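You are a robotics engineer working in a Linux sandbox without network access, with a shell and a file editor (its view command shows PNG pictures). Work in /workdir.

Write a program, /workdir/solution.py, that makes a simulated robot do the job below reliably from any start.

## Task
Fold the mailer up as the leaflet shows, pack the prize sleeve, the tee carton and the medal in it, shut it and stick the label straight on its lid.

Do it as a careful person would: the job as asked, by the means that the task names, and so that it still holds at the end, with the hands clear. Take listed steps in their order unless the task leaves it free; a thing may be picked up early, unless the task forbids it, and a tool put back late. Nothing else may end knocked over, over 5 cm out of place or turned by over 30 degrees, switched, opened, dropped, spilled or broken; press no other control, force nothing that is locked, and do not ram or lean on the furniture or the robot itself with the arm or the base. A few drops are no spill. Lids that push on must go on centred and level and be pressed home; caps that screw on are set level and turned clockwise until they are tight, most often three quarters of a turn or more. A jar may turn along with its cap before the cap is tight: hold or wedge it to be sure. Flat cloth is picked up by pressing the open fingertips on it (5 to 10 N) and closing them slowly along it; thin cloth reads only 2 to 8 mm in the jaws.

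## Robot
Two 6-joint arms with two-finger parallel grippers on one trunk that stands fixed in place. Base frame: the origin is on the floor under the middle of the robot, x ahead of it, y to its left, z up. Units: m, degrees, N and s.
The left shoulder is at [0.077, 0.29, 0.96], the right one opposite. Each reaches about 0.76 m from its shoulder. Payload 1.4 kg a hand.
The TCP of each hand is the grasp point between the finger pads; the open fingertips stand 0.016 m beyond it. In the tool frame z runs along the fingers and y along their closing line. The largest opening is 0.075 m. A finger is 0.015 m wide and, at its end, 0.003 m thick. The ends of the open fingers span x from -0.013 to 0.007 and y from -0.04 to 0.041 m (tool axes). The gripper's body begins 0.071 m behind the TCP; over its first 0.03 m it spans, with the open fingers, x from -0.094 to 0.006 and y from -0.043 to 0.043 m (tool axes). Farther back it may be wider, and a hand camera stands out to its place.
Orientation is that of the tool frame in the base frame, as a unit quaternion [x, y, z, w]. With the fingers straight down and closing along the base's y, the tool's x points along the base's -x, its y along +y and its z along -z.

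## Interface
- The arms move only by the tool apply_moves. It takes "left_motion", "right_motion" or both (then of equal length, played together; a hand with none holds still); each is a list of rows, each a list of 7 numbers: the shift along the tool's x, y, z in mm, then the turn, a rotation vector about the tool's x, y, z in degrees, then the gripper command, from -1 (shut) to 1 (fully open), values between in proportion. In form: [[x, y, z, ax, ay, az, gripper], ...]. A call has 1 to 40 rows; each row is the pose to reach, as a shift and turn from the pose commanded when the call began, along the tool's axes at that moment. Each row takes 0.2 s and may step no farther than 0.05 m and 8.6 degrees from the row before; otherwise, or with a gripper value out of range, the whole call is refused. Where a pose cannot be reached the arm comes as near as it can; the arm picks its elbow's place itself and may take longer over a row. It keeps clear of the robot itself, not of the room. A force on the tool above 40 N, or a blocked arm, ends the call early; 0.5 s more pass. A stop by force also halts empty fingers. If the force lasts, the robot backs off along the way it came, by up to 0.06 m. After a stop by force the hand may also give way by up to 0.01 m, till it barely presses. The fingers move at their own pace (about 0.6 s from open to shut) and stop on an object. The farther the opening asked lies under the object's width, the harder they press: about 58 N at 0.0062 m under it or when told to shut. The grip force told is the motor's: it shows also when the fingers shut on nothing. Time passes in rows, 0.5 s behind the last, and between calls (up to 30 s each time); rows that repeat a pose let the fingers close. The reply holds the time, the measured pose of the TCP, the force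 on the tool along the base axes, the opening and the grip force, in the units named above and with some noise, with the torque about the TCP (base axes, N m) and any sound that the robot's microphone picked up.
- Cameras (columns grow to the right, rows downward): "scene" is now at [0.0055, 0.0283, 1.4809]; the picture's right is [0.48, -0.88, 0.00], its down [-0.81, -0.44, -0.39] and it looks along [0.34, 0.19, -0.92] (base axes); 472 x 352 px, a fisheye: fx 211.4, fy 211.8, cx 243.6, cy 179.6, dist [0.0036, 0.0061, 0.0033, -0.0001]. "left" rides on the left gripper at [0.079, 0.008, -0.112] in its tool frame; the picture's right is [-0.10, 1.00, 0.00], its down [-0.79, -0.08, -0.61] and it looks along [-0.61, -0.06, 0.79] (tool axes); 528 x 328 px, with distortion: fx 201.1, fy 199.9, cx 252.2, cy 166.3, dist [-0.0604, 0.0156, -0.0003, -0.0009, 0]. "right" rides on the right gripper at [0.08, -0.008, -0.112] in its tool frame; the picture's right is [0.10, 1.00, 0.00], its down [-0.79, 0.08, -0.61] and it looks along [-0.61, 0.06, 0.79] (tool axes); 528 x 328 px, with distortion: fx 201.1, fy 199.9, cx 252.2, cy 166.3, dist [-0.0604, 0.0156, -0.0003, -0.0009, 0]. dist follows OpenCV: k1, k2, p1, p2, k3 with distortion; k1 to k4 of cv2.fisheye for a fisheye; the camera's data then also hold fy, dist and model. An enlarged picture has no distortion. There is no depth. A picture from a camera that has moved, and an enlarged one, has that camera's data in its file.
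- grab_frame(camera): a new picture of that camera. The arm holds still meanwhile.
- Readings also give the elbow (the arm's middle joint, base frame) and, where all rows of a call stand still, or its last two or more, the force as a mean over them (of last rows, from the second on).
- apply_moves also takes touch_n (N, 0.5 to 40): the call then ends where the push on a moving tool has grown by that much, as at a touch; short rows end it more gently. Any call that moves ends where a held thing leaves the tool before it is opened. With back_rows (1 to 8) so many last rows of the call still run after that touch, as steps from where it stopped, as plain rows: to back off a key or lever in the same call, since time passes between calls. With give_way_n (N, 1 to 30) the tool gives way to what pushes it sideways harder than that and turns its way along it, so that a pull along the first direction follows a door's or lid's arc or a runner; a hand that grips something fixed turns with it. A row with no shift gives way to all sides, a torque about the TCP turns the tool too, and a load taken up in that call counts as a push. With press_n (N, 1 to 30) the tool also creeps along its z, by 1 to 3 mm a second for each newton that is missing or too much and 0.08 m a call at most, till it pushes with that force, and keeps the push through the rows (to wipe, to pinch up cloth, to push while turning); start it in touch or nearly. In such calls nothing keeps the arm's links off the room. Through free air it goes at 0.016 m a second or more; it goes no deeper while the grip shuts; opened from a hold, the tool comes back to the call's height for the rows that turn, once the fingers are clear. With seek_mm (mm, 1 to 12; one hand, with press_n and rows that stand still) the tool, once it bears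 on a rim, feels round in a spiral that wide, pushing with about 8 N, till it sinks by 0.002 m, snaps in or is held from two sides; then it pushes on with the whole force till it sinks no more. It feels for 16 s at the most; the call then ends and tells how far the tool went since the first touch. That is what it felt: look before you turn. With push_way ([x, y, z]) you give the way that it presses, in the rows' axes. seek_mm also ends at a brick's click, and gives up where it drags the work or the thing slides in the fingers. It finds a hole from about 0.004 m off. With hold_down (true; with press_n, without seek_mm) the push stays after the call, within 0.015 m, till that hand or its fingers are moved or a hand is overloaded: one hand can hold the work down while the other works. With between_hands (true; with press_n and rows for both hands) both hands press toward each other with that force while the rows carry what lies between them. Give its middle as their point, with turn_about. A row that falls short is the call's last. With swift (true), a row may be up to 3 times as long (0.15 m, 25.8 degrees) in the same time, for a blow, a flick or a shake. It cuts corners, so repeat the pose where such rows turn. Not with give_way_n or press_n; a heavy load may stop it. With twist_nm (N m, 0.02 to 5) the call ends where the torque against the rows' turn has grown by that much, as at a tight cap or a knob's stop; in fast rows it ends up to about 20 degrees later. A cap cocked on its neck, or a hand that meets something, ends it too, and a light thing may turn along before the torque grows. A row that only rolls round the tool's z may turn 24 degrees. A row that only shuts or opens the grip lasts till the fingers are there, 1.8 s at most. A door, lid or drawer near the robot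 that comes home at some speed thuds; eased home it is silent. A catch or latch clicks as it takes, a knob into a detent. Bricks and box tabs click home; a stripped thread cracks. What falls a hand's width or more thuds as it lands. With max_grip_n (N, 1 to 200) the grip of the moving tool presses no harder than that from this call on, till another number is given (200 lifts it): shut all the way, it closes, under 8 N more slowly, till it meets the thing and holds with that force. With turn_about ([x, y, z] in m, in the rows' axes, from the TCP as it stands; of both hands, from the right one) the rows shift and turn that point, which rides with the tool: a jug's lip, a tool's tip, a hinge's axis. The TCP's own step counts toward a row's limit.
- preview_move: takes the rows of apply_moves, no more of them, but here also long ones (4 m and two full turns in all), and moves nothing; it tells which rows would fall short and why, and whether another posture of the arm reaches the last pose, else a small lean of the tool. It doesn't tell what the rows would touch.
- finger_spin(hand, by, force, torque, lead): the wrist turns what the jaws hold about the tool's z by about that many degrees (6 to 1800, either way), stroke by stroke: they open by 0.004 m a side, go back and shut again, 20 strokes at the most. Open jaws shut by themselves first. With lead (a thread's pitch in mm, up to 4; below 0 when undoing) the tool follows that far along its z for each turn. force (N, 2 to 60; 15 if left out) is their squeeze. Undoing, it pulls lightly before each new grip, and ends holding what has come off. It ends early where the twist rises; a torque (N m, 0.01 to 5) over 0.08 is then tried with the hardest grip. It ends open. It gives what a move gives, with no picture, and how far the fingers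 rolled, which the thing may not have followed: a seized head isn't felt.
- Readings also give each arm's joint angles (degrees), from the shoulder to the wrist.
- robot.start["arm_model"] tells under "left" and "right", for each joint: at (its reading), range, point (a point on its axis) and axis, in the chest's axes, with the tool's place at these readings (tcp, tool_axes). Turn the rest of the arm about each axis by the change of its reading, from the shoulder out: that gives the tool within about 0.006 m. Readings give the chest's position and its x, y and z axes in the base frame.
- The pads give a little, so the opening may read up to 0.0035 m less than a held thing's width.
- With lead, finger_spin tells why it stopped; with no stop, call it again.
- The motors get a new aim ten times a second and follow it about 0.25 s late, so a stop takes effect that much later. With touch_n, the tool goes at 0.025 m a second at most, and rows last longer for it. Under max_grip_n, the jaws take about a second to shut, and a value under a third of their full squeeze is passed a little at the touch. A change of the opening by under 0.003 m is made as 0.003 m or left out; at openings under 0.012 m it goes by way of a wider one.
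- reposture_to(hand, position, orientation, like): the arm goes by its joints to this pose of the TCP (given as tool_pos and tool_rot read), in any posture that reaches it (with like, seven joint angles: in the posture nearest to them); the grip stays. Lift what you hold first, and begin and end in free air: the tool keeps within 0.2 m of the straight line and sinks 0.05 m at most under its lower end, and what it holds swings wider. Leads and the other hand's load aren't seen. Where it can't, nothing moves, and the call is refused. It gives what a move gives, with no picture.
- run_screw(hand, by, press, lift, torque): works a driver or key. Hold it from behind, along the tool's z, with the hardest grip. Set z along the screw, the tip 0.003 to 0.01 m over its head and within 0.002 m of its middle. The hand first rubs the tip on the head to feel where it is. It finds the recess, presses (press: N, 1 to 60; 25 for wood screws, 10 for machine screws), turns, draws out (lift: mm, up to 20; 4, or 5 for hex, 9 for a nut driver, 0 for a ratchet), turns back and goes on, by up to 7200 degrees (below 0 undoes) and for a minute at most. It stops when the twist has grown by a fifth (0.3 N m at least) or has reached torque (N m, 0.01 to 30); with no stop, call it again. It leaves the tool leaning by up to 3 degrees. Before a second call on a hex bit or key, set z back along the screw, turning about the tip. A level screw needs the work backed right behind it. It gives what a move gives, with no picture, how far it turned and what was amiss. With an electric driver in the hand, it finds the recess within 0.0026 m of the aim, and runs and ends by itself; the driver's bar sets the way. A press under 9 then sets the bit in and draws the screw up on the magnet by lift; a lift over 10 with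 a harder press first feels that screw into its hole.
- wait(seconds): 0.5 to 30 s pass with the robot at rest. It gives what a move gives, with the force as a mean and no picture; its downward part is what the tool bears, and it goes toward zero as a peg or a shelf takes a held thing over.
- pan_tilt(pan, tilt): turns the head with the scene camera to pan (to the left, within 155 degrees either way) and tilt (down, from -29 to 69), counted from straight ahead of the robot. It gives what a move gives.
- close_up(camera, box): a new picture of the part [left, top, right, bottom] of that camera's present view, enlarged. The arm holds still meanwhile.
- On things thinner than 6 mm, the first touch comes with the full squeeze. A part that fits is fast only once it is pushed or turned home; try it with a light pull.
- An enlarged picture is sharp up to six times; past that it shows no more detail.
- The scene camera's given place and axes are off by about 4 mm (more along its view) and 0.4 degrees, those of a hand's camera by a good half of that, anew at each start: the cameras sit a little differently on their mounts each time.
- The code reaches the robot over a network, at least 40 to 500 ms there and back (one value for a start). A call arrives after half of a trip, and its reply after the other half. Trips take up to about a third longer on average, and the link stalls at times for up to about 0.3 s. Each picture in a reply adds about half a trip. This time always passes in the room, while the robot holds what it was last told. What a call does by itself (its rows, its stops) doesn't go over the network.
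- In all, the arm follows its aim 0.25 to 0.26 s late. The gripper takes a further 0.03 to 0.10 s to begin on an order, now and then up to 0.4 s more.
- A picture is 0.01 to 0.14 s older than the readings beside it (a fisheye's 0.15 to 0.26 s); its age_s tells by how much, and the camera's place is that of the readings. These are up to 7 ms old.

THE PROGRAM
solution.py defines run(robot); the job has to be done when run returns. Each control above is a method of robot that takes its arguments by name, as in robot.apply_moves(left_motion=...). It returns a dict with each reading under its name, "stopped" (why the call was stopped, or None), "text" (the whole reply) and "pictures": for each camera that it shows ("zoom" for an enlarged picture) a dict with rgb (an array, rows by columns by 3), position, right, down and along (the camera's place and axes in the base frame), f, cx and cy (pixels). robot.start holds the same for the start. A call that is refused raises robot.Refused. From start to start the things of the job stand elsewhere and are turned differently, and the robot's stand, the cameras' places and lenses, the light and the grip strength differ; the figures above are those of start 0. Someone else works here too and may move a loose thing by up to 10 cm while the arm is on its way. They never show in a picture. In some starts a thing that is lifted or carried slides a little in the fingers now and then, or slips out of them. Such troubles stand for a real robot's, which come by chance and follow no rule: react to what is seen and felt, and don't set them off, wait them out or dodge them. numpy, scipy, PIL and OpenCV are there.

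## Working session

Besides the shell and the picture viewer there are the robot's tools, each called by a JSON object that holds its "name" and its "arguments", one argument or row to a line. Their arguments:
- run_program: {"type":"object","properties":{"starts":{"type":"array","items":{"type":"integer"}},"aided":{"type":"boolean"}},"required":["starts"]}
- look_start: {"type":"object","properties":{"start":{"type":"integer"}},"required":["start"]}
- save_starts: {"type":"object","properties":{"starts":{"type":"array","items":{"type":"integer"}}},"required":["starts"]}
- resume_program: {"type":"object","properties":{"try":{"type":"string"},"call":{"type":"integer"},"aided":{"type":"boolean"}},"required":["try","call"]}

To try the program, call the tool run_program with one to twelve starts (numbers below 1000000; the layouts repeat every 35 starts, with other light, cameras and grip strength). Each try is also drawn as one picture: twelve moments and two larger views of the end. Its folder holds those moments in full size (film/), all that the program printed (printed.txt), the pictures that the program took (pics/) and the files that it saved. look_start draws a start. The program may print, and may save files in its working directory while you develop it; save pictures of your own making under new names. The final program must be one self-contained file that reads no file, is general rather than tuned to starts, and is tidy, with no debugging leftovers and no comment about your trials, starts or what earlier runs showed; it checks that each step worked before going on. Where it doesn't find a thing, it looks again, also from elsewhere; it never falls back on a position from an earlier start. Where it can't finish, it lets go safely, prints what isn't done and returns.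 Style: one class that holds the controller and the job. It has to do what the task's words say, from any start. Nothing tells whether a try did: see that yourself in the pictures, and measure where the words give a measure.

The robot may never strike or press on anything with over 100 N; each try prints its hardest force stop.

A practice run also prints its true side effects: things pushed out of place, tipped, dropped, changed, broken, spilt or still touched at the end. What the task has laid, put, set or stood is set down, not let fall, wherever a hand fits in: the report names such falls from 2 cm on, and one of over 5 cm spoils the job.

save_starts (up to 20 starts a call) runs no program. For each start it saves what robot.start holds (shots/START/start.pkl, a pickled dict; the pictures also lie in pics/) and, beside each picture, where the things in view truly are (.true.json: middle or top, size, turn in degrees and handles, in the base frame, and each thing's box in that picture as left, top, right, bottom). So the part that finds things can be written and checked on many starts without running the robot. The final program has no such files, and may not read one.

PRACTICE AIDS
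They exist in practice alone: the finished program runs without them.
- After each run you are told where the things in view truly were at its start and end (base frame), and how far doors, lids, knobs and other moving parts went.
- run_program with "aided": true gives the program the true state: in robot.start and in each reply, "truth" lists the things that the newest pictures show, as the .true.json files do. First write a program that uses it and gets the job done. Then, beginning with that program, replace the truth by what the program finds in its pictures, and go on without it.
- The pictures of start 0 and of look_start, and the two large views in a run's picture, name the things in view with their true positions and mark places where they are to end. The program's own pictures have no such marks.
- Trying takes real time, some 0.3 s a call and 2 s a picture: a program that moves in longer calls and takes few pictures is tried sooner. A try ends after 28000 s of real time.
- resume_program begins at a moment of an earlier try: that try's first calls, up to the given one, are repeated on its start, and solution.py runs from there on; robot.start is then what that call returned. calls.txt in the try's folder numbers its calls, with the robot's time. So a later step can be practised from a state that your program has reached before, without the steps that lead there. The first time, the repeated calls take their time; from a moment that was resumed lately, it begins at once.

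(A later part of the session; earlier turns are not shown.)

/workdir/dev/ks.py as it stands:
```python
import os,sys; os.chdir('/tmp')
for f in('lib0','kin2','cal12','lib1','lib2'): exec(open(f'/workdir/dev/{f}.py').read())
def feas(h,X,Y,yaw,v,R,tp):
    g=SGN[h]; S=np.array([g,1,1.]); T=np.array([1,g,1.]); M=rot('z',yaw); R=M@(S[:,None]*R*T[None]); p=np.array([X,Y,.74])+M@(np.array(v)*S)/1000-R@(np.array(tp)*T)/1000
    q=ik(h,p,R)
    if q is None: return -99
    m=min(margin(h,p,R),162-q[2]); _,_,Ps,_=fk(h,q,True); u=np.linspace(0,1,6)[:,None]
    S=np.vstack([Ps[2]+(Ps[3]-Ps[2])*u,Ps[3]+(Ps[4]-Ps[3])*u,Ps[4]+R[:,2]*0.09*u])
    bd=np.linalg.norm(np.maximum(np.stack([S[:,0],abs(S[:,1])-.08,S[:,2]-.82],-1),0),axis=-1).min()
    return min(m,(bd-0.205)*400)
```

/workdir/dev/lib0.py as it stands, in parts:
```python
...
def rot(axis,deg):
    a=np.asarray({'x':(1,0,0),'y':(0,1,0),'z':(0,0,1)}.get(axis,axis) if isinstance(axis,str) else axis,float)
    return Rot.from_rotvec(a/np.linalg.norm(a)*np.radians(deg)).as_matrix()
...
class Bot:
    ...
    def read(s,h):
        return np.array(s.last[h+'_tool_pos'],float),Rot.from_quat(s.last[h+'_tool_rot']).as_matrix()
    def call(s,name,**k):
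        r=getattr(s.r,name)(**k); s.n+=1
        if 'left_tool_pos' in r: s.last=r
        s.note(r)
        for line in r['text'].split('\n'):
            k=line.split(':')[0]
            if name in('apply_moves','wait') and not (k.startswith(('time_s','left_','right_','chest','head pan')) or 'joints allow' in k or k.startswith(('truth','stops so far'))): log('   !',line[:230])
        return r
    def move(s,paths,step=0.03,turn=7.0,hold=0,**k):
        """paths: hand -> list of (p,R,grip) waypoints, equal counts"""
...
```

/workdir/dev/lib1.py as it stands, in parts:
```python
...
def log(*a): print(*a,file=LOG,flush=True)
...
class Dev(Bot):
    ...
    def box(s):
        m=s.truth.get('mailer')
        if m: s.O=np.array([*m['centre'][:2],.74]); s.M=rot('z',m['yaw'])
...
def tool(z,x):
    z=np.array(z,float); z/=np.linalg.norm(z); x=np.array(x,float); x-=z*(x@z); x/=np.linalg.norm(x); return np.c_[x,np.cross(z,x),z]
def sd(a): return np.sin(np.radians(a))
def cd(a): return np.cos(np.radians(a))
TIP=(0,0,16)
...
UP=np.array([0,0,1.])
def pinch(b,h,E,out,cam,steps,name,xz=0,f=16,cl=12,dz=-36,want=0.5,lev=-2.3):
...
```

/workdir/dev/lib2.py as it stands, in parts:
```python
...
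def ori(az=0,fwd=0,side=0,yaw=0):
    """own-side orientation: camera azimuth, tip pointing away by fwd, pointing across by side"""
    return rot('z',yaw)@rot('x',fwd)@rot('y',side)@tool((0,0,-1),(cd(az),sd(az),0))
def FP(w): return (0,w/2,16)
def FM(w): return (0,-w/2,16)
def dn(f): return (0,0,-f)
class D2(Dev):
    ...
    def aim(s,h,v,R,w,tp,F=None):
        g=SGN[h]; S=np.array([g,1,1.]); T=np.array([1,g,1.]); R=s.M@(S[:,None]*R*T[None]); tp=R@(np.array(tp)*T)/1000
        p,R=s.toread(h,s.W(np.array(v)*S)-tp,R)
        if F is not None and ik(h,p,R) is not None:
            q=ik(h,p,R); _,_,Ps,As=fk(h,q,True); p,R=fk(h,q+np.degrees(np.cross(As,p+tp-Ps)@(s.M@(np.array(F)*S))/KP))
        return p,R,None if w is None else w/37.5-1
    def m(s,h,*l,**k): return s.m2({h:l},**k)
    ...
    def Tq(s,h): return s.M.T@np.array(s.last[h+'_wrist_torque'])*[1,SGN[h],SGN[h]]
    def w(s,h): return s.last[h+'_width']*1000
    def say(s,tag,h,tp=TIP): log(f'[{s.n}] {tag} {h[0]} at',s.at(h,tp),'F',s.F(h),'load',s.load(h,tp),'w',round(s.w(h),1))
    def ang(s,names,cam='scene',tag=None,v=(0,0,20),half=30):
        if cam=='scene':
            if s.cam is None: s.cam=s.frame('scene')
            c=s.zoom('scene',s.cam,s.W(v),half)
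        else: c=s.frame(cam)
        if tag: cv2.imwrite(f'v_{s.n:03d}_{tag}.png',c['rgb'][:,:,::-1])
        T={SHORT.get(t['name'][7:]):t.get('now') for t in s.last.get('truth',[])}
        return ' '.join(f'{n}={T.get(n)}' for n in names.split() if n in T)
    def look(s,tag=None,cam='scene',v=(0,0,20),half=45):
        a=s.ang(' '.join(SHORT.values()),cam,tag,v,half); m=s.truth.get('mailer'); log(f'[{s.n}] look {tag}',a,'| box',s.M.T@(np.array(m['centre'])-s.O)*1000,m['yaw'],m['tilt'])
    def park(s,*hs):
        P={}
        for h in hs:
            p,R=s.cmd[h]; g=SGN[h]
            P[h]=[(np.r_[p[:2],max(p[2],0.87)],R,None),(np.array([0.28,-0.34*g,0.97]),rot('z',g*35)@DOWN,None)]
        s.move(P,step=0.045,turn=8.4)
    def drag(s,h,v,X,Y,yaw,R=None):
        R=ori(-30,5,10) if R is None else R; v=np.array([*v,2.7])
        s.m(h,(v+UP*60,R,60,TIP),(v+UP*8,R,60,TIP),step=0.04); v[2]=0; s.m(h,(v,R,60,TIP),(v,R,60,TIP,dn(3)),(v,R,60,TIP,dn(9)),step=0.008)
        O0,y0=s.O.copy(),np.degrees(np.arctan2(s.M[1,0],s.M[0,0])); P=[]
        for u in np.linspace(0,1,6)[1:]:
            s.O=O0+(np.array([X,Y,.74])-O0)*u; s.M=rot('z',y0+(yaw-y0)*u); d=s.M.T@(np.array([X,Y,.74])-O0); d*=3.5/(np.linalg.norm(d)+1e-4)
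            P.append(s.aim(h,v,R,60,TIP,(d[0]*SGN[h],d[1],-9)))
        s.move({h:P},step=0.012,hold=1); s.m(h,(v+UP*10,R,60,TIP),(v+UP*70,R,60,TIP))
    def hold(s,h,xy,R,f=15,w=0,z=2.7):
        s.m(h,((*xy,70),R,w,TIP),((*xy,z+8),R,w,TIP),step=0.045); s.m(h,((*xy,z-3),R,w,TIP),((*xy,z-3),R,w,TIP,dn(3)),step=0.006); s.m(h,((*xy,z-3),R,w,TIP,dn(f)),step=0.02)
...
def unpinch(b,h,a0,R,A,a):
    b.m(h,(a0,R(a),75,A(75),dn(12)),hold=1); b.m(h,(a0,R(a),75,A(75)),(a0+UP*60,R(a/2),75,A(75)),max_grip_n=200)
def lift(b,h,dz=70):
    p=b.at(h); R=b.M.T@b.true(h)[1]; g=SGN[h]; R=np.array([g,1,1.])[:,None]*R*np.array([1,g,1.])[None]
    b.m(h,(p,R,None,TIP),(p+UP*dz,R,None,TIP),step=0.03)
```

```bash
cd /workdir; cat > dev/e26.py <<'EOF'
def run(robot):
    b=D2(robot); h='left'; b.dz={'left':0,'right':-3}
    b.call('pan_tilt',pan=0,tilt=60); b.park(h,'right')
    b.drag(h,(40,-10),0.465,0.07,-55,ori(-30,10,15)); b.look('drag',h); b.box()
    for tops in((3,10,18,23),(4,12,18,24),(4,14,22,28)):
        a0,Rp,A=pinch(b,h,(45,-111),(0,-1),20,tops,F=20,sq=15,cl=8,tag='p',names='F')
        unpinch(b,h,a0,Rp,A,tops[-1]); b.look(None,h); b.box()
    R=lambda th,ln=10:ori(0,90-th,ln); B=FP(40); x=40
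    arc=lambda a,r:(x,-49-r*cd(a),1.4+r*sd(a))
    b.m(h,((x,-125,60),R(45),40,B),((x,-118,12),R(31),40,B)); b.m(h,((x,-112,3),R(31),40,B),((x,-86,3),R(31),40,B),step=0.007,hold=1); b.say('under',h,B); log(b.ang('F',h,'under'))
    b.m(h,(arc(31,36),R(31),0,TIP),step=0.008,hold=2); b.say('grip',h); b.look('grip',h)
    if b.w(h)<0.1: return
    def rotate(a0,a1,r,f=5,ln=10):
        b.m(h,*[(arc(a,r),R(a,ln),0,TIP,dn(f)) for a in np.linspace(a0,a1,int(abs(a1-a0)/6)+2)[1:]],hold=2)
        b.say(f'rot{a1}',h); log('   Tq',b.Tq(h)*100,b.ang('F B',h,f'r{a1}'))
    rotate(31,45,36,3); rotate(45,65,36,4); rotate(65,33,36,0)
    b.m(h,(arc(33,36),R(33),12,TIP),hold=1); b.look('rest',h); b.box()
    b.m(h,(arc(33,24),R(33),12,TIP),(arc(33,24),R(33),0,TIP),hold=2)
    if b.w(h)<0.1: return
    rotate(33,60,24); rotate(60,95,24,7,ln=15); rotate(95,120,24,8,ln=22); rotate(120,140,24,8,ln=30); b.call('wait',seconds=20); log(b.ang('F',h),b.Tq(h)*100); rotate(140,120,24,6,22); rotate(120,80,24,2,15)
    b.m(h,(arc(80,24),R(80,15),30,TIP),hold=1); b.look('rest',h); b.call('wait',seconds=20); b.look('rest',h)
    b.m(h,(arc(80,90),R(80,15),30,TIP)); b.look('end')
EOF
dev/mk e26; sed -i 's/s.s\[h+._width.\]=(r\[6\]+1)\*0.0375/s.s[h+"_width"]=max((r[6]+1)*0.0375,0.001)/' dev/dry.py; python3 dev/dry.py 12 0.452 0.07 -62; grep -c . /tmp/log.txt; grep -E 'NO IK|LIMIT' /tmp/log.txt | head -5
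```

```text
calls 90 time 99
98
```

{"name": "run_program", "arguments": {
  "starts": [12],
  "aided": true
}}

```text
start 12: the program ran to its end; ended at 94 s after 69 calls; force stops 0; side effects: none; picture: runs/039_start12/film.png
truly, at the start (base frame, m): mailer middle [0.384, 0.056, 0.741], turned -91.0 degrees; prize sleeve middle [0.609, 0.286, 0.761], turned -170.0 degrees; mailer inside top [0.388, 0.056, 0.743], turned -91.0 degrees; tee carton middle [0.455, 0.383, 0.749], turned 111.0 degrees; medal middle [0.355, -0.209, 0.749], turned -172.0 degrees; label middle [0.602, -0.17, 0.804], turned -97.0 degrees; mailer right front ear middle [0.307, -0.044, 0.741], turned to -0.0 degrees (shut 90.0, open 0.0); mailer right outer wall middle [0.383, -0.056, 0.741], turned to -0.0 degrees (shut 90.0, open 0.0); mailer right wall top middle [0.383, -0.088, 0.741], turned to -0.0 degrees (shut 90.0, open 0.0); mailer front wall middle [0.307, 0.057, 0.741], turned to 0.0 degrees (shut 90.0, open 0.0); mailer right inner wall middle [0.382, -0.119, 0.741], turned to -0.0 degrees (shut 90.0, open 0.0); mailer right back ear middle [0.459, -0.046, 0.741], turned to 0.0 degrees (shut 90.0, open 0.0); mailer left front ear middle [0.309, 0.158, 0.741], turned to -0.0 degrees (shut 90.0, open 0.0); mailer back wall middle [0.462, 0.055, 0.741], turned to -0.0 degrees (shut 90.0, open 0.0); mailer left outer wall middle [0.385, 0.168, 0.741], turned to -0.0 degrees (shut 90.0, open 0.0); mailer right lid wing middle [0.537, -0.038, 0.741], turned to 0.0 degrees (shut 90.0, open 0.0)
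truly, at the end (base frame, m): mailer middle [0.431, 0.056, 0.742], turned -78.0 degrees; prize sleeve middle [0.609, 0.286, 0.761], turned -170.0 degrees; mailer inside top [0.435, 0.057, 0.743], turned -78.0 degrees; tee carton middle [0.455, 0.383, 0.749], turned 111.0 degrees; medal middle [0.355, -0.209, 0.749], turned -172.0 degrees; label middle [0.602, -0.17, 0.804], turned -97.0 degrees; mailer front wall middle [0.356, 0.04, 0.748], turned to 13.9 degrees (shut 90.0, open 0.0); mailer left front ear middle [0.336, 0.139, 0.748], turned to 0.0 degrees (shut 90.0, open 0.0); mailer left outer wall middle [0.407, 0.165, 0.742], turned to 0.0 degrees (shut 90.0, open 0.0); mailer right front ear middle [0.379, -0.059, 0.748], turned to 0.0 degrees (shut 90.0, open 0.0); mailer back wall middle [0.507, 0.073, 0.742], turned to -0.0 degrees (shut 90.0, open 0.0); mailer left back ear middle [0.484, 0.171, 0.742], turned to 0.0 degrees (shut 90.0, open 0.0); mailer right outer wall middle [0.455, -0.053, 0.742], turned to 0.3 degrees (shut 90.0, open 0.0); mailer right wall top middle [0.462, -0.084, 0.742], turned to -0.0 degrees (shut 90.0, open 0.0); mailer right back ear middle [0.527, -0.027, 0.742], turned to 0.0 degrees (shut 90.0, open 0.0); mailer right inner wall middle [0.468, -0.115, 0.742], turned to -0.0 degrees (shut 90.0, open 0.0)
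truly, parts that move: mailer right front ear turns from 90 (shut) to 0 (open) degrees: -0 at the start, -0 to -0 on the way, 0 at the end; mailer right outer wall turns from 90 (shut) to 0 (open) degrees: -0 at the start, -0 to 0.3 on the way, 0.3 at the end; mailer right wall top turns from 90 (shut) to 0 (open) degrees: -0 at the start, -0 to -0 on the way, -0 at the end; mailer front wall turns from 90 (shut) to 0 (open) degrees: 0 at the start, 0 to 37.3 on the way, 13.9 at the end; mailer right inner wall turns from 90 (shut) to 0 (open) degrees: -0 at the start, -0 to -0 on the way, -0 at the end; mailer right back ear turns from 90 (shut) to 0 (open) degrees: 0 at the start, 0 to 0 on the way, 0 at the end; mailer left front ear turns from 90 (shut) to 0 (open) degrees: -0 at the start, -0 to -0 on the way, 0 at the end; mailer back wall turns from 90 (shut) to 0 (open) degrees: -0 at the start, -0 to 0.1 on the way, -0 at the end
```

```bash
cd /workdir; dev/lg 4 400 'v_0[6-9]*.png'
```

```text
[7] look drag | box [ -4.9 -33.2   1. ] -78.0 0
[13]  a 3 F=2.6 w 61.3 [ 49.  -46.5  -1.5] [  49.1 -107.7   -0.7]
[15]  a 10 F=10.2 w 60.4 [ 48.7 -45.9  -1.1] [  48.7 -105.8    6.8]
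[17]  a 18 F=19.0 w 60.1 [ 48.7 -44.2  -0.9] [  48.8 -102.3   14.8]
[19]  a 23 F=24.3 w 59.8 [ 48.5 -43.7  -0.8] [  48.6 -100.    19.4]
[23] look None F=6.0 | box [-0.2 -1.   2. ] -78.0 0
[29]  a 4 F=9.3 w 59.8 [ 49.2 -48.8  -1.3] [  49.4 -108.6    0.2]
[31]  a 12 F=17.9 w 58.8 [ 49.3 -47.9  -1. ] [  49.4 -105.9    8.3]
[33]  a 18 F=24.1 w 58.5 [ 49.1 -46.5  -0.8] [  49.4 -103.2   13.9]
[35]  a 24 F=30.6 w 56.9 [ 48.7 -47.3  -1. ] [  48.9 -100.5   19.2]
[39] look None F=10.3 | box [-0.4 -2.   2. ] -77.0 0
[45]  a 4 F=14.1 w 63.1 [ 49.8 -44.8  -1.3] [  50.  -107.9    0.6]
[47]  a 14 F=25.3 w 61.3 [ 49.4 -44.2  -0.8] [  49.6 -104.4   11. ]
[49]  a 22 F=34.2 w 59.8 [ 49.1 -43.5  -1. ] [  49.3 -100.1   18.3]
[51]  a 28 F=37.2 w 52.8 [ 49.1 -48.9  -0.4] [ 49.4 -96.5  22.5]
[55] look None F=13.9 | box [-1.2 -0.7  2. ] -78.0 0
   ! left hand out of reach, approached as far as the arm can: row 9 (row 9: the arm would meet the robot's body; short by 0.012 m and 4.0 degrees)
   ! left hand out of reach, approached as far as the arm can: row 1 (row 1: the arm would meet the robot's body; short by 0.006 m and 1.0 degrees)
[57] under l at [  38.1 -120.6   25.2] F [-0.5  0.3  0.9] load [-0.  0.  0.] w 40.0
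F=13.9
   ! left hand out of reach, approached as far as the arm can: row 1 (row 1: the arm would meet the robot's body; short by 0.006 m and 1.0 degrees)
[59] grip l at [  40.4 -108.6   39.7] F [-0.7  0.6  1.1] load [-0.  0.  0.] w 31.9
[60] look grip F=13.9 | box [0. 0. 2.] -78.0 0
[61] rot45 l at [ 47.7 -82.4  14.7] F [-0.2  0.2 -1.1] load [ 0.3  0.4 -1.4] w 0.0
   Tq [ 1.7  1.4 -1. ] F=13.9
[63] rot65 l at [ 50.4 -75.6  20.8] F [ 0.2 -1.2 -1.2] load [ 0.  -0.2 -0.7] w 0.0
   Tq [ 1.2 -0.8 -2. ] F=13.9
[65] rot33 l at [ 38.8 -77.8  22.4] F [-0.3 -0.3  0.6] load [-0.1 -1.3  1.6] w 0.0
   Tq [-6.3  0.7 -1. ] F=13.9
[68] look rest F=13.9 | box [0. 0. 2.] -78.0 0
```

```bash
cd /workdir; cat > dev/e27.py <<'EOF'
def run(robot):
    b=D2(robot); h='left'; b.dz={'left':0,'right':-3}
    for i in range(2):
        b.drag(h,(20,-10),0.495,0.08,-68,ori(-30,15,15)); b.look('drag',h); b.box()
        if b.O[0]>0.468: break
    R=lambda th,ln=5:ori(0,90-th,ln); B=FP(40); x=40
    arc=lambda a,r:(x,-49-r*cd(a),1.4+r*sd(a))
    b.m(h,((x,-125,60),R(45),40,B),((x,-118,12),R(32),40,B)); b.m(h,((x,-112,3),R(32),40,B),((x,-86,3),R(32),40,B),step=0.007,hold=1); b.say('under',h,B); log(b.ang('F',h,'under'))
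    b.m(h,(arc(32,36),R(32),0,TIP),step=0.008,hold=2); b.say('grip',h); b.look('grip',h)
    if not 0.1<b.w(h)<5: return
    def rotate(a0,a1,r,f=5,ln=5):
        b.m(h,*[(arc(a,r),R(a,ln),0,TIP,dn(f)) for a in np.linspace(a0,a1,int(abs(a1-a0)/6)+2)[1:]],hold=2)
        b.say(f'rot{a1}',h); log('   Tq',b.Tq(h)*100,b.ang('F B',h,f'r{a1}'))
    rotate(32,45,36,3); rotate(45,65,36,4); rotate(65,34,36,0)
    b.m(h,(arc(34,36),R(34),12,TIP),hold=1); b.look('rest',h); b.box()
    b.m(h,(arc(34,24),R(34),12,TIP),(arc(34,24),R(34),0,TIP),hold=2)
    if not 0.1<b.w(h)<5: return
    rotate(34,60,24); rotate(60,95,24,7,ln=15); 
    b.O=np.array([.42,.07,.74]); b.M=rot('z',-55)
    b.m(h,(arc(95,24),R(95,15),0,TIP,dn(5)),step=0.01,turn=3,hold=2); b.look('moved',h)
    rotate(95,120,24,8,ln=22); rotate(120,145,24,8,ln=30); b.call('wait',seconds=20); log(b.ang('F',h),b.Tq(h)*100); rotate(145,120,24,6,22); rotate(120,80,24,2,15)
    b.m(h,(arc(80,24),R(80,15),30,TIP),hold=1); b.look('rest',h); b.call('wait',seconds=20); b.look('rest',h)
    b.m(h,(arc(80,90),R(80,15),30,TIP)); b.look('end')
EOF
dev/mk e27; python3 dev/dry.py 12 0.472 0.075 -75; grep -E 'NO IK|LIMIT' /tmp/log.txt | head -5; sed -n 50,58p runs/039*/calls.txt | cut -c1-150
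```

```text
calls 42 time 51
50 74.1 s grab_frame
51 75.7 s apply_moves
52 75.9 s grab_frame
53 77.0 s apply_moves
54 78.5 s apply_moves
55 78.6 s grab_frame
56 81.2 s apply_moves
57 82.0 s apply_moves
58 82.2 s grab_frame
```

{"name": "resume_program", "arguments": {
  "try": "039_start12",
  "call": 55,
  "aided": true
}}

```text
start 12: the program ran to its end; ended at 175 s after 47 calls; force stops 0; side effects: none; picture: runs/040_start12/film.png
truly, at the start (base frame, m): mailer middle [0.384, 0.056, 0.741], turned -91.0 degrees; prize sleeve middle [0.609, 0.286, 0.761], turned -170.0 degrees; mailer inside top [0.388, 0.056, 0.743], turned -91.0 degrees; tee carton middle [0.455, 0.383, 0.749], turned 111.0 degrees; medal middle [0.355, -0.209, 0.749], turned -172.0 degrees; label middle [0.602, -0.17, 0.804], turned -97.0 degrees; mailer right front ear middle [0.307, -0.044, 0.741], turned to -0.0 degrees (shut 90.0, open 0.0); mailer right outer wall middle [0.383, -0.056, 0.741], turned to -0.0 degrees (shut 90.0, open 0.0); mailer right wall top middle [0.383, -0.088, 0.741], turned to -0.0 degrees (shut 90.0, open 0.0); mailer front wall middle [0.307, 0.057, 0.741], turned to 0.0 degrees (shut 90.0, open 0.0); mailer right inner wall middle [0.382, -0.119, 0.741], turned to -0.0 degrees (shut 90.0, open 0.0); mailer right back ear middle [0.459, -0.046, 0.741], turned to 0.0 degrees (shut 90.0, open 0.0); mailer left front ear middle [0.309, 0.158, 0.741], turned to -0.0 degrees (shut 90.0, open 0.0); mailer back wall middle [0.462, 0.055, 0.741], turned to -0.0 degrees (shut 90.0, open 0.0); mailer left outer wall middle [0.385, 0.168, 0.741], turned to -0.0 degrees (shut 90.0, open 0.0); mailer right lid wing middle [0.537,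 -0.038, 0.741], turned to 0.0 degrees (shut 90.0, open 0.0)
truly, at the end (base frame, m): mailer middle [0.425, 0.049, 0.742], turned -56.0 degrees; prize sleeve middle [0.607, 0.298, 0.761], turned -179.0 degrees; mailer inside top [0.428, 0.051, 0.743], turned -56.0 degrees; medal middle [0.355, -0.209, 0.749], turned -172.0 degrees; label middle [0.602, -0.17, 0.804], turned -97.0 degrees; mailer left front ear middle [0.324, 0.103, 0.768], turned to -1.2 degrees (shut 90.0, open 0.0); mailer front wall middle [0.381, 0.019, 0.769], turned to 81.7 degrees (shut 90.0, open 0.0); mailer left outer wall middle [0.362, 0.142, 0.742], turned to 0.0 degrees (shut 90.0, open 0.0); mailer left wall top middle [0.344, 0.168, 0.742], turned to 0.3 degrees (shut 90.0, open 0.0); mailer left inner wall middle [0.326, 0.194, 0.742], turned to -0.0 degrees (shut 90.0, open 0.0); mailer left back ear middle [0.431, 0.176, 0.742], turned to 1.4 degrees (shut 90.0, open 0.0); mailer right front ear middle [0.438, -0.064, 0.768], turned to -0.7 degrees (shut 90.0, open 0.0); mailer back wall middle [0.489, 0.093, 0.742], turned to -0.1 degrees (shut 90.0, open 0.0); mailer right outer wall middle [0.488, -0.043, 0.742], turned to 0.9 degrees (shut 90.0, open 0.0); mailer left lid wing middle [0.499, 0.212, 0.742], turned to 1.4 degrees (shut 90.0, open 0.0); mailer right back ear middle [0.544, 0.008, 0.742], turned to 1.4 degrees (shut 90.0, open 0.0)
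truly, parts that move: mailer right front ear turns from 90 (shut) to 0 (open) degrees: -0 at the start, -10.3 to -0 on the way, -0.7 at the end; mailer right outer wall turns from 90 (shut) to 0 (open) degrees: -0 at the start, -0 to 0.9 on the way, 0.9 at the end; mailer right wall top turns from 90 (shut) to 0 (open) degrees: -0 at the start, -0 to 0.3 on the way, 0.3 at the end; mailer front wall turns from 90 (shut) to 0 (open) degrees: 0 at the start, 0 to 141.5 on the way, 81.7 at the end; mailer right inner wall turns from 90 (shut) to 0 (open) degrees: -0 at the start, -0 to -0 on the way, -0 at the end; mailer right back ear turns from 90 (shut) to 0 (open) degrees: 0 at the start, 0 to 1.4 on the way, 1.4 at the end; mailer left front ear turns from 90 (shut) to 0 (open) degrees: -0 at the start, -10.3 to -0 on the way, -1.2 at the end; mailer back wall turns from 90 (shut) to 0 (open) degrees: -0 at the start, -0.1 to 1.1 on the way, -0.1 at the end
```

```bash
cd /workdir; dev/lg 4 400
```

```text
[5] look drag F=13.9 | box [  1.6 -30.8   1. ] -75.0 0
[10] look drag F=13.9 | box [  1.6 -25.4   1. ] -75.0 0
[12] under l at [ 45.  -90.    3.8] F [ 1.  -1.1 -0.1] load [-0.8  3.2 -1.8] w 39.6
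F=14.1
[14] grip l at [ 44.8 -81.1  22.6] F [ 0.2 -1.3  1.1] load [-0.6  2.  -1.8] w 2.4
[15] look grip F=30.4 | box [-2.1  3.7  3. ] -76.0 1
[16] rot45 l at [ 46.  -76.9  26. ] F [-0.4 -0.2  1.2] load [-0.1  1.6 -5.7] w 2.4
   Tq [29.3 -8.7 -1. ] F=42.6
[18] rot65 l at [ 45.6 -65.6  34.6] F [ 0.2 -0.3  3.4] load [-0.3  0.7 -7.4] w 2.5
   Tq [ 25.2 -12.9  -3. ] F=62.0
[20] rot34 l at [ 43.  -80.5  23.3] F [-1.5  0.4  0.8] load [-0.8  1.9 -0.8] w 2.4
   Tq [ 0.8 -7.  -0. ] F=32.8
[23] look rest F=29.7 | box [0.8 2.9 2. ] -76.0 0
[25] rot60 l at [ 40.8 -61.3  29.3] F [ 1.  -2.9  6.9] load [ -0.1   2.8 -11.5] w 2.5
   Tq [28.1 11.1  6. ] F=56.5
[27] rot95 l at [ 47.2 -35.8  37. ] F [ 0.9 -1.5 10.3] load [ -2.3  -1.6 -11.9] w 2.5
   Tq [ 20.8 -46.3  23. ] F=89.1
[30] look moved F=85.3 Lo=3.1 Lbe=2.9 | box [ 9.2 37.5  6. ] -56.0 3
[31] rot120 l at [29.3  0.1 32.2] F [ 1.1  3.3 13.8] load [ -2.2  -5.7 -11.2] w 2.5
   Tq [ 17.3 -52.6  22. ] F=109.7
[33] rot145 l at [ 35.7 -18.5  19.9] F [-0.2  0.7  9.3] load [ 0.1 -2.2 -7.7] w 2.5
   Tq [  9.6 -31.1   3. ] F=140.3
F=141.5 [ -0.2 -17.2   1. ]
[37] rot120 l at [ 28.2 -32.9  30.4] F [1.5 2.4 6.1] load [ 1.1 -1.1 -9.5] w 2.5
   Tq [-16.4  86.2   3. ] F=120.5
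[39] rot80 l at [ 20.1 -61.1  35.6] F [-1. -1.  6.] load [ 1.2  2.3 -5.5] w 2.5
   Tq [-4.9  8.8 12. ] F=82.1
[42] look rest F=81.7 | box [20.1 -7.9  2. ] -56.0 0
[44] look rest F=81.7 | box [20.1 -7.9  2. ] -56.0 0
[47] look end F=81.7 | box [20.1 -7.9  2. ] -56.0 0
```

```bash
cd /workdir; tail -3 runs/040*/calls.txt; cat >> dev/lib2.py <<'EOF'
X1=np.array([1.,0,0]); Y1=np.array([0,1.,0])
def wallf(s,th):
    """hinge point, radial, inner normal of front (s=-1) or back (s=1) wall"""
    return np.array([0,49.*s,1.4]),np.array([0,s*cd(th),sd(th)]),np.array([0,-s*sd(th),cd(th)])
def wallgrip(th,x,r,lean):
    o,rr,n=wallf(-1,th); return o+X1*x+rr*r,ori(0,90-th,lean)
def eargrip(s,th,ph,e,r,psi,cam):
    o,rr,n=wallf(s,th); ee=X1*cd(ph)+n*sd(ph)
    return o+X1*80+rr*r+ee*e,tool(-(ee*cd(psi)+rr*sd(psi)),cam*(ee*sd(psi)-rr*cd(psi)))
def chain3(a,b,c,r):
    d=lambda t:np.array([cd(t),0,sd(t)]); return np.array([83.3,0,1.4])+57*d(a)+6.9*d(a+b)+r*d(a+b+c)
def seq(a,b,st): 
    a,b=np.array(a,float),np.array(b,float); n=int(np.max(np.abs(b-a))/st)+1; return [a+(b-a)*(i+1)/n for i in range(n)]
def carry(b,h,v,R,X,Y,yaw,f=1):
    O0,y0=b.O.copy(),np.degrees(np.arctan2(b.M[1,0],b.M[0,0])); P=[]
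    for u in np.linspace(0,1,6)[1:]:
        b.O=O0+(np.array([X,Y,.74])-O0)*u; b.M=rot('z',y0+(yaw-y0)*u); P.append(b.aim(h,v,R,0,TIP,dn(f)))
    b.move({h:P},step=0.012,turn=4,hold=2)
EOF
cat > dev/e28.py <<'EOF'
def run(robot):
    b=D2(robot); h,o='left','right'; b.dz={'left':0,'right':-3}
    th=82; v,R=wallgrip(th,40,32,15); b.m(h,(v+UP*50,R,40,TIP),(v,R,40,TIP),(v,R,0,TIP),hold=2,max_grip_n=200); b.say('grip',h)
    carry(b,h,v,R,0.41,0.03,-90,0); b.m(h,(v,R,40,TIP),(v+UP*60,R,40,TIP)); b.look('carried',h); b.box()
    b.hold(o,(115,0),ori(0,0,30),12,w=50)
    G=lambda ph,r=33:eargrip(-1,th,ph,27,r,90,-1)
    v,R=G(0); R0=G(20)[1]; b.m(h,(v+UP*60,R0,40,TIP),(v,R0,40,TIP),hold=1); b.look('ear0',h); b.m(h,(*G(20),0,TIP),hold=2); b.say('grip',h)
    for a0,a1 in((20,90),(90,150)):
        b.m(h,*[(*G(a),0,TIP,dn(1)) for a in seq(a0,a1,8)],hold=2); b.say('ear',h); log(b.Tq(h)*100); b.look(f'ear{a1}',h)
    b.call('wait',seconds=5); b.m(h,*[(*G(a),0,TIP) for a in seq(150,85,8)],(*G(85),20,TIP),(*G(85,100),20,TIP)); b.look('earrest',h); b.look('sc'); b.box()
    for tops in((3,10,20,30),(4,14,24,32)):
        a0,Rp,A=pinch(b,h,(206,-25),(1,0),10,tops,F=17,sq=11,cl=8,tag='p',names='Li Lt Lo')
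        unpinch(b,h,a0,Rp,A,tops[-1]); b.look(None,h); b.box()
    R=lambda t,fw=0:rot('y',90-t)@ori(-90,fw,0); B=FP(40)
    b.m(h,((225,-20,60),R(45),40,B),((215,-20,12),R(35),40,B)); b.m(h,((208,-20,3),R(35),40,B),((180,-20,3),R(35),40,B),step=0.007,hold=1); b.say('under',h,B); b.look('under',h)
    b.m(h,(chain3(0,8,27,33)-Y1*20,R(35),0,TIP),step=0.008,hold=2); b.say('grip',h); b.look('grip',h)
    if not 0.1<b.w(h)<5: return
    K=[(0,8,27),(30,15,30),(60,15,30),(80,15,30)]
    for k0,k1 in zip(K,K[1:]):
        b.m(h,*[(chain3(*k,33)-Y1*20,R(k.sum()),0,TIP) for k in seq(k0,k1,6)],hold=2); b.say('side',h); log(b.Tq(h)*100); b.look(f's{k1[0]}',h)
    b.look('sc')
    b.m(h,*[(chain3(*k,33)-Y1*20,R(k.sum()),0,TIP) for k in seq(K[-1],(35,8,20),6)]); k=(35,8,20)
    b.m(h,(chain3(*k,33)-Y1*20,R(63),40,TIP),(chain3(*k,90)-Y1*20,R(63),40,TIP)); b.look('rest',h); b.look('sc')
EOF
dev/mk e28; python3 dev/dry.py 12 0.41 0.03 -90; grep -E 'NO IK|LIMIT' /tmp/log.txt | head -5; python3 -c "
exec(open('dev/ks.py').read()); R=ori(-90,0,0); print(R)"
```

```text
100 174.2 s apply_moves
101 174.4 s grab_frame
102 174.7 s close_up
call 61 left margin -9.6 [ 38.3  66.1  41.1  97.6 115.9  43.6]
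call 64 left margin 3.4 [ 35.4  55.3  57.9  84.6 111.2  38.2]
calls 67 time 86
LIMIT left [ 36.3  58.4  53.4  88.4 113.   39.9]
LIMIT left [ 38.3  66.1  41.1  97.6 115.9  43.6]
[[ 0. -1.  0.]
 [-1. -0.  0.]
 [ 0.  0. -1.]]
```

```bash
cd /workdir; python3 - <<'EOF'
s=open('dev/e28.py').read()
s=s.replace("R=lambda t,fw=0:rot('y',90-t)@ori(-90,fw,0); B=FP(40)","R=lambda t:rot('y',90-t)@ori(-90,np.clip((t-50)*.3,0,20),0); B=FM(40)")
s=s.replace("(60,15,30),(80,15,30)]","(60,15,30),(75,15,25)]")
open('dev/e28.py','w').write(s)
EOF
dev/mk e28; python3 dev/dry.py 12 0.41 0.03 -90; grep -E 'NO IK|LIMIT' /tmp/log.txt | head -5
```

```text
calls 67 time 85
```

{"name": "resume_program", "arguments": {
  "try": "040_start12",
  "call": 102,
  "aided": true
}}

```text
start 12: the program ran to its end; ended at 270 s after 67 calls; force stops 0; side effects: pz box right side is still touched; picture: runs/041_start12/film.png
truly, at the start (base frame, m): mailer middle [0.384, 0.056, 0.741], turned -91.0 degrees; prize sleeve middle [0.609, 0.286, 0.761], turned -170.0 degrees; mailer inside top [0.388, 0.056, 0.743], turned -91.0 degrees; tee carton middle [0.455, 0.383, 0.749], turned 111.0 degrees; medal middle [0.355, -0.209, 0.749], turned -172.0 degrees; label middle [0.602, -0.17, 0.804], turned -97.0 degrees; mailer right front ear middle [0.307, -0.044, 0.741], turned to -0.0 degrees (shut 90.0, open 0.0); mailer right outer wall middle [0.383, -0.056, 0.741], turned to -0.0 degrees (shut 90.0, open 0.0); mailer right wall top middle [0.383, -0.088, 0.741], turned to -0.0 degrees (shut 90.0, open 0.0); mailer front wall middle [0.307, 0.057, 0.741], turned to 0.0 degrees (shut 90.0, open 0.0); mailer right inner wall middle [0.382, -0.119, 0.741], turned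 to -0.0 degrees (shut 90.0, open 0.0); mailer right back ear middle [0.459, -0.046, 0.741], turned to 0.0 degrees (shut 90.0, open 0.0); mailer left front ear middle [0.309, 0.158, 0.741], turned to -0.0 degrees (shut 90.0, open 0.0); mailer back wall middle [0.462, 0.055, 0.741], turned to -0.0 degrees (shut 90.0, open 0.0); mailer left outer wall middle [0.385, 0.168, 0.741], turned to -0.0 degrees (shut 90.0, open 0.0); mailer right lid wing middle [0.537, -0.038, 0.741], turned to 0.0 degrees (shut 90.0, open 0.0)
truly, at the end (base frame, m): mailer middle [0.425, 0.036, 0.742], turned -93.0 degrees; prize sleeve middle [0.607, 0.298, 0.761], turned -179.0 degrees; mailer inside top [0.429, 0.036, 0.743], turned -93.0 degrees; tee carton middle [0.455, 0.383, 0.749], turned 111.0 degrees; medal middle [0.355, -0.209, 0.749], turned -172.0 degrees; label middle [0.602, -0.17, 0.804], turned -97.0 degrees; mailer right outer wall middle [0.42, -0.076, 0.741], turned to -0.0 degrees (shut 90.0, open 0.0); mailer right wall top middle [0.418, -0.108, 0.742], turned to 0.7 degrees (shut 90.0, open 0.0); mailer right inner wall middle [0.417, -0.139, 0.742], turned to 0.0 degrees (shut 90.0, open 0.0); mailer right front ear middle [0.367, -0.062, 0.768], turned to -0.6 degrees (shut 90.0, open 0.0); mailer right back ear middle [0.496, -0.068, 0.742], turned to 1.2 degrees (shut 90.0, open 0.0); mailer left inner wall middle [0.432, 0.188, 0.801], turned to 17.1 degrees (shut 90.0, open 0.0); mailer left wall top middle [0.431, 0.169, 0.777], turned to 1.2 degrees (shut 90.0, open 0.0); mailer front wall middle [0.372, 0.039, 0.769], turned to 81.5 degrees (shut 90.0, open 0.0); mailer left front ear middle [0.397, 0.119, 0.771], turned to 86.8 degrees (shut 90.0,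 open 0.0); mailer left outer wall middle [0.43, 0.143, 0.758], turned to 35.2 degrees (shut 90.0, open 0.0)
truly, parts that move: mailer right front ear turns from 90 (shut) to 0 (open) degrees: -0 at the start, -10.3 to -0 on the way, -0.6 at the end; mailer right outer wall turns from 90 (shut) to 0 (open) degrees: -0 at the start, -0 to 2.9 on the way, -0 at the end; mailer right wall top turns from 90 (shut) to 0 (open) degrees: -0 at the start, -0 to 0.7 on the way, 0.7 at the end; mailer front wall turns from 90 (shut) to 0 (open) degrees: 0 at the start, 0 to 141.5 on the way, 81.5 at the end; mailer right inner wall turns from 90 (shut) to 0 (open) degrees: -0 at the start, -0 to -0 on the way, 0 at the end; mailer right back ear turns from 90 (shut) to 0 (open) degrees: 0 at the start, 0 to 2.8 on the way, 1.2 at the end; mailer left front ear turns from 90 (shut) to 0 (open) degrees: -0 at the start, -10.3 to 148.1 on the way, 86.8 at the end; mailer back wall turns from 90 (shut) to 0 (open) degrees: -0 at the start, -0.1 to 1.1 on the way, -0 at the end
```

```bash
cd /workdir; dev/lg 5 320 'v_*[!0-9].png v_*ear*.png v_*s[3-7]*.png'; tail -1 $(ls -d runs/* | tail -1)/calls.txt
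```

```text
[1] grip l at [ 35.5 -52.7  41.3] F [ 1.2 -0.9  0.1] load [-0.8  0.6 -4.4] w 2.4
[4] look carried F=83.9 | box [1. 7. 2.] -89.0 0
[9] look ear0 F=83.9 | box [0. 0. 2.] -89.0 0
[10] grip l at [104.4 -45.1  42.1] F [ 1.1 -0.6  1.5] load [-0.9  0.7 -4.1] w 1.9
[11] ear l at [ 80.1 -28.3  42.5] F [-0.3 -1.   1. ] load [-0.1  0.4 -3.4] w 1.9
[-4.  -1.1 -7. ]
[12] look ear90 F=81.7 Lfe=88.0 | box [0. 0. 2.] -89.0 0
[13] ear l at [ 57.5 -40.1  41.2] F [-1.7 -0.   1.8] load [-0.1  0.6 -3.5] w 1.9
[ -4.8 -11.1  -6. ]
[14] look ear150 F=81.6 Lfe=148.1 | box [0. 0. 2.] -89.0 0
[17] look earrest F=81.6 Lfe=86.9 | box [0. 0. 2.] -89.0 0
[19] look sc F=81.6 Lfe=86.9 | box [0. 0. 2.] -89.0 0
[25]  a 3 w 61.8 [140.6 -29.   -1.7] [202.4 -29.6  -0.7]
[27]  a 10 Li=9.0 Lt=2.6 w 56.9 [144.4 -29.1  -1.4] [200.7 -29.5   6.8]
[29]  a 20 Li=14.5 Lt=7.1 w 56.7 [142.9 -29.1  -0.7] [196.9 -29.6  16.5]
[31]  a 30 Li=30.7 w 50.3 [147.  -29.3   0.3] [191.3 -29.7  24. ]
[35] look None F=81.6 Li=7.8 Lfe=86.9 | box [0. 0. 2.] -89.0 0
[41]  a 4 Li=12.4 w 62.5 [139.9 -28.9  -1.6] [202.4 -29.5   0.6]
[43]  a 14 Li=22.6 w 54.8 [144.8 -29.   -0.8] [198.4 -29.5  10.6]
[45]  a 24 Li=33.4 w 51.2 [146.4 -29.5  -0.8] [193.7 -30.   18.7]
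[47]  a 32 Li=41.5 w 51.2 [145.5 -29.6  -0.8] [189.6 -30.2  25.2]
[51] look None F=81.6 Li=16.0 Lfe=86.9 | box [0. 0. 2.] -89.0 0
[53] under l at [181.3 -18.    5.2] F [-0.6  0.8 -0.6] load [-0.7 -0.4 -0.5] w 40.0
[54] look under Li=17.4 Lfe=86.9 | box [0. 0. 2.] -89.0 0
[55] grip l at [170.7 -18.4  24. ] F [-2.1 -0.5 -0.5] load [ 1.8 -1.   0.7] w 1.9
[56] look grip Lo=3.9 Lt=4.9 Li=24.6 Lfe=86.9 | box [-1.  0.  4.] -89.0 1
[57] side l at [147.3 -39.5  64.4] F [ 0.2  0.4 -1.4] load [ 0.   2.2 -1.9] w 2.1
[-76.2   9.7  -6. ]
[58] look s30 Lo=26.4 Lt=10.4 Li=35.1 Lfe=86.9 Ro=2.9 | box [ -4.2 -10.9   6. ] -85.0 3
[59] side l at [108.8 -32.1  88.3] F [ 2.1  1.1 -1.5] load [0.2 2.3 1.6] w 2.1
[-77.2  10.7 -58. ]
[60] look s60 F=81.6 Lo=57.4 Lt=9.9 Li=33.6 Lfe=86.9 Ro=2.9 | box [-4.2 -8.9  6. ] -86.0 3
[61] side l at [ 88.2 -27.9  93. ] F [ 1.6  0.8 -0.7] load [-0.6  1.7  2.8] w 2.1
[-67.2   8.8 -60. ]
[62] look s75 F=81.6 Lo=72.9 Lt=8.1 Li=29.8 Lfe=86.9 Ro=2.9 | box [-4.1 -6.9  6. ] -86.0 3
[63] look sc F=81.6 Lo=72.9 Lt=8.1 Li=29.8 Lfe=86.9 Ro=2.9 | box [-4.1 -6.9  6. ] -86.0 3
[66] look rest F=81.5 Lo=35.2 Li=17.1 Lfe=86.8 | box [-6.9  8.1  2. ] -93.0 0
[67] look sc F=81.5 Lo=35.2 Li=17.1 Lfe=86.8 | box [-6.9  8.1  2. ] -93.0 0
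169 270.3 s close_up
```

View /workdir/t.png

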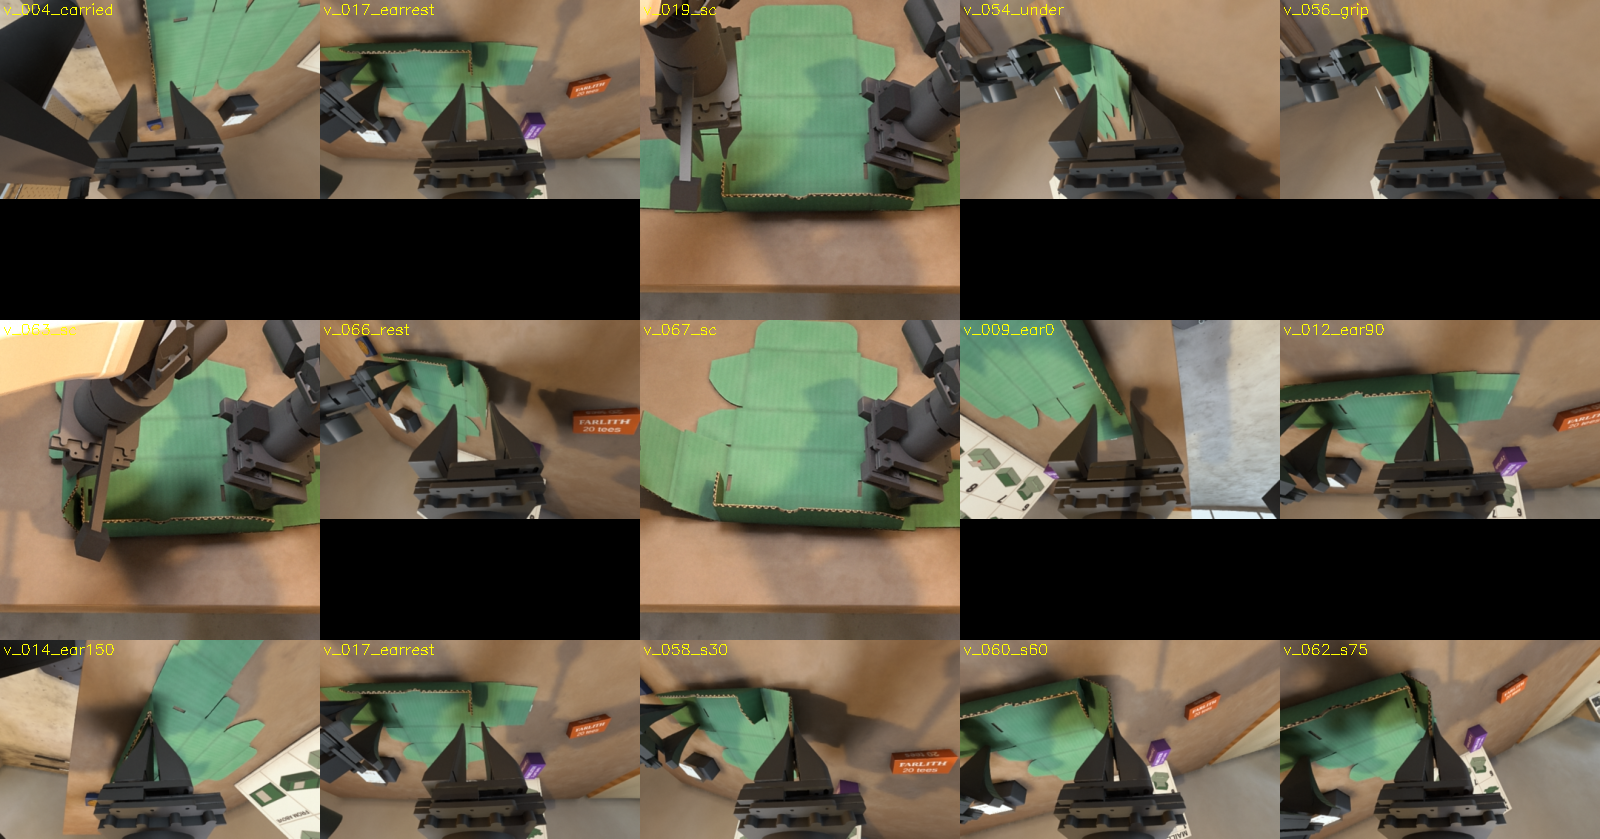

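```bash
cd /workdir; cat > dev/e29.py <<'EOF'
def run(robot):
    b=D2(robot); h,o='left','right'; b.dz={'left':0,'right':-3}
    lift(b,o,20); b.hold(o,(115,0),ori(0,0,30),15,w=50); b.look(); b.box()
    def wp(k):
        a,t,c,ln,w,f=k; T=a+t+c; n=np.array([-sd(T),0,cd(T)]); off=np.interp(T,[120,200],[5,1.5])
        return chain3(a,t,c,33)-n*off,rot('y',ln)@ori(-90,15,0),w,FP(w),n*f
    K=[(20,1,17,45,52,0),(35,1,17,45,52,0),(60,5,20,35,52,1.3),(88,10,25,28,52,1.8),(90,30,35,26,52,2.8),(90,45,45,24,50,3),(90,58,58,18,42,3),(90,70,70,10,32,2)]
    v,R,w,tp,_=wp(K[0]); b.m(h,(v+[40,0,50],R,w,tp),(v+[25,0,10],R,w,tp),(v,R,w,tp),hold=1)
    for k0,k1 in zip(K,K[1:]):
        b.m(h,*[wp(k) for k in seq(k0,k1,8)],hold=2); log('want',wp(k1)[0]); b.say('roll',h,FP(b.w(h))); b.look(f's{sum(k1[:3])}',h)
    R=rot('y',0)@ori(-90,15,0); b.m(h,((73,0,28),R,24,TIP),hold=1); b.look('w24',h)
    b.m(h,((78,0,27),R,0,TIP),hold=6,max_grip_n=25); b.say('shut',h); b.look('shut',h); b.look('sc')
    b.m(h,((76,0,27),R,30,TIP),hold=2); b.look('open',h); b.m(h,((76,0,100),R,30,TIP)); b.look('up',h); b.park(h); b.look('sc')
EOF
dev/mk e29; python3 dev/dry.py 12 0.425 0.036 -93; grep -E 'NO IK|LIMIT' /tmp/log.txt | head -5
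```

```text
calls 32 time 37
```

{"name": "resume_program", "arguments": {
  "try": "041_start12",
  "call": 169,
  "aided": true
}}

```text
start 12: the program ran to its end; ended at 302 s after 32 calls; force stops 0; side effects: pz box right side is still touched; picture: runs/042_start12/film.png
truly, at the start (base frame, m): mailer middle [0.384, 0.056, 0.741], turned -91.0 degrees; prize sleeve middle [0.609, 0.286, 0.761], turned -170.0 degrees; mailer inside top [0.388, 0.056, 0.743], turned -91.0 degrees; tee carton middle [0.455, 0.383, 0.749], turned 111.0 degrees; medal middle [0.355, -0.209, 0.749], turned -172.0 degrees; label middle [0.602, -0.17, 0.804], turned -97.0 degrees; mailer right front ear middle [0.307, -0.044, 0.741], turned to -0.0 degrees (shut 90.0, open 0.0); mailer right outer wall middle [0.383, -0.056, 0.741], turned to -0.0 degrees (shut 90.0, open 0.0); mailer right wall top middle [0.383, -0.088, 0.741], turned to -0.0 degrees (shut 90.0, open 0.0); mailer front wall middle [0.307, 0.057, 0.741], turned to 0.0 degrees (shut 90.0, open 0.0); mailer right inner wall middle [0.382, -0.119, 0.741], turned to -0.0 degrees (shut 90.0, open 0.0); mailer right back ear middle [0.459, -0.046, 0.741], turned to 0.0 degrees (shut 90.0, open 0.0); mailer left front ear middle [0.309, 0.158, 0.741], turned to -0.0 degrees (shut 90.0, open 0.0); mailer back wall middle [0.462, 0.055, 0.741], turned to -0.0 degrees (shut 90.0, open 0.0); mailer left outer wall middle [0.385, 0.168, 0.741], turned to -0.0 degrees (shut 90.0, open 0.0); mailer right lid wing middle [0.537, -0.038, 0.741], turned to 0.0 degrees (shut 90.0, open 0.0)
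truly, at the end (base frame, m): mailer middle [0.419, 0.027, 0.742], turned -94.0 degrees; prize sleeve middle [0.607, 0.298, 0.761], turned -179.0 degrees; mailer inside top [0.423, 0.027, 0.743], turned -94.0 degrees; tee carton middle [0.455, 0.383, 0.749], turned 111.0 degrees; medal middle [0.355, -0.209, 0.749], turned -172.0 degrees; label middle [0.602, -0.17, 0.804], turned -97.0 degrees; mailer right wall top middle [0.41, -0.116, 0.741], turned to 1.1 degrees (shut 90.0, open 0.0); mailer right outer wall middle [0.412, -0.084, 0.741], turned to -0.1 degrees (shut 90.0, open 0.0); mailer right inner wall middle [0.408, -0.147, 0.742], turned to 0.0 degrees (shut 90.0, open 0.0); mailer right front ear middle [0.36, -0.07, 0.768], turned to -0.6 degrees (shut 90.0, open 0.0); mailer right back ear middle [0.488, -0.078, 0.742], turned to 1.2 degrees (shut 90.0, open 0.0); mailer front wall middle [0.366, 0.031, 0.769], turned to 82.1 degrees (shut 90.0, open 0.0); mailer back wall middle [0.496, 0.023, 0.741], turned to 0.0 degrees (shut 90.0, open 0.0); mailer right lid wing middle [0.566, -0.075, 0.742], turned to 1.4 degrees (shut 90.0, open 0.0); mailer lid middle [0.572, 0.018, 0.742], turned to 0.0 degrees (shut 90.0, open 0.0); mailer left front ear middle [0.392, 0.11, 0.771], turned to 86.9 degrees (shut 90.0, open 0.0)
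truly, parts that move: mailer right front ear turns from 90 (shut) to 0 (open) degrees: -0 at the start, -0.7 to -0 on the way, -0.6 at the end; mailer right outer wall turns from 90 (shut) to 0 (open) degrees: -0 at the start, -0.1 to 2.9 on the way, -0.1 at the end; mailer right wall top turns from 90 (shut) to 0 (open) degrees: -0 at the start, -0 to 1.1 on the way, 1.1 at the end; mailer front wall turns from 90 (shut) to 0 (open) degrees: 0 at the start, 0 to 83.9 on the way, 82.1 at the end; mailer right inner wall turns from 90 (shut) to 0 (open) degrees: -0 at the start, -0 to -0 on the way, 0 at the end; mailer right back ear turns from 90 (shut) to 0 (open) degrees: 0 at the start, 0 to 2.8 on the way, 1.2 at the end; mailer left front ear turns from 90 (shut) to 0 (open) degrees: -0 at the start, -1.2 to 148.1 on the way, 86.9 at the end; mailer back wall turns from 90 (shut) to 0 (open) degrees: -0 at the start, -0.1 to 2.1 on the way, 0 at the end
```

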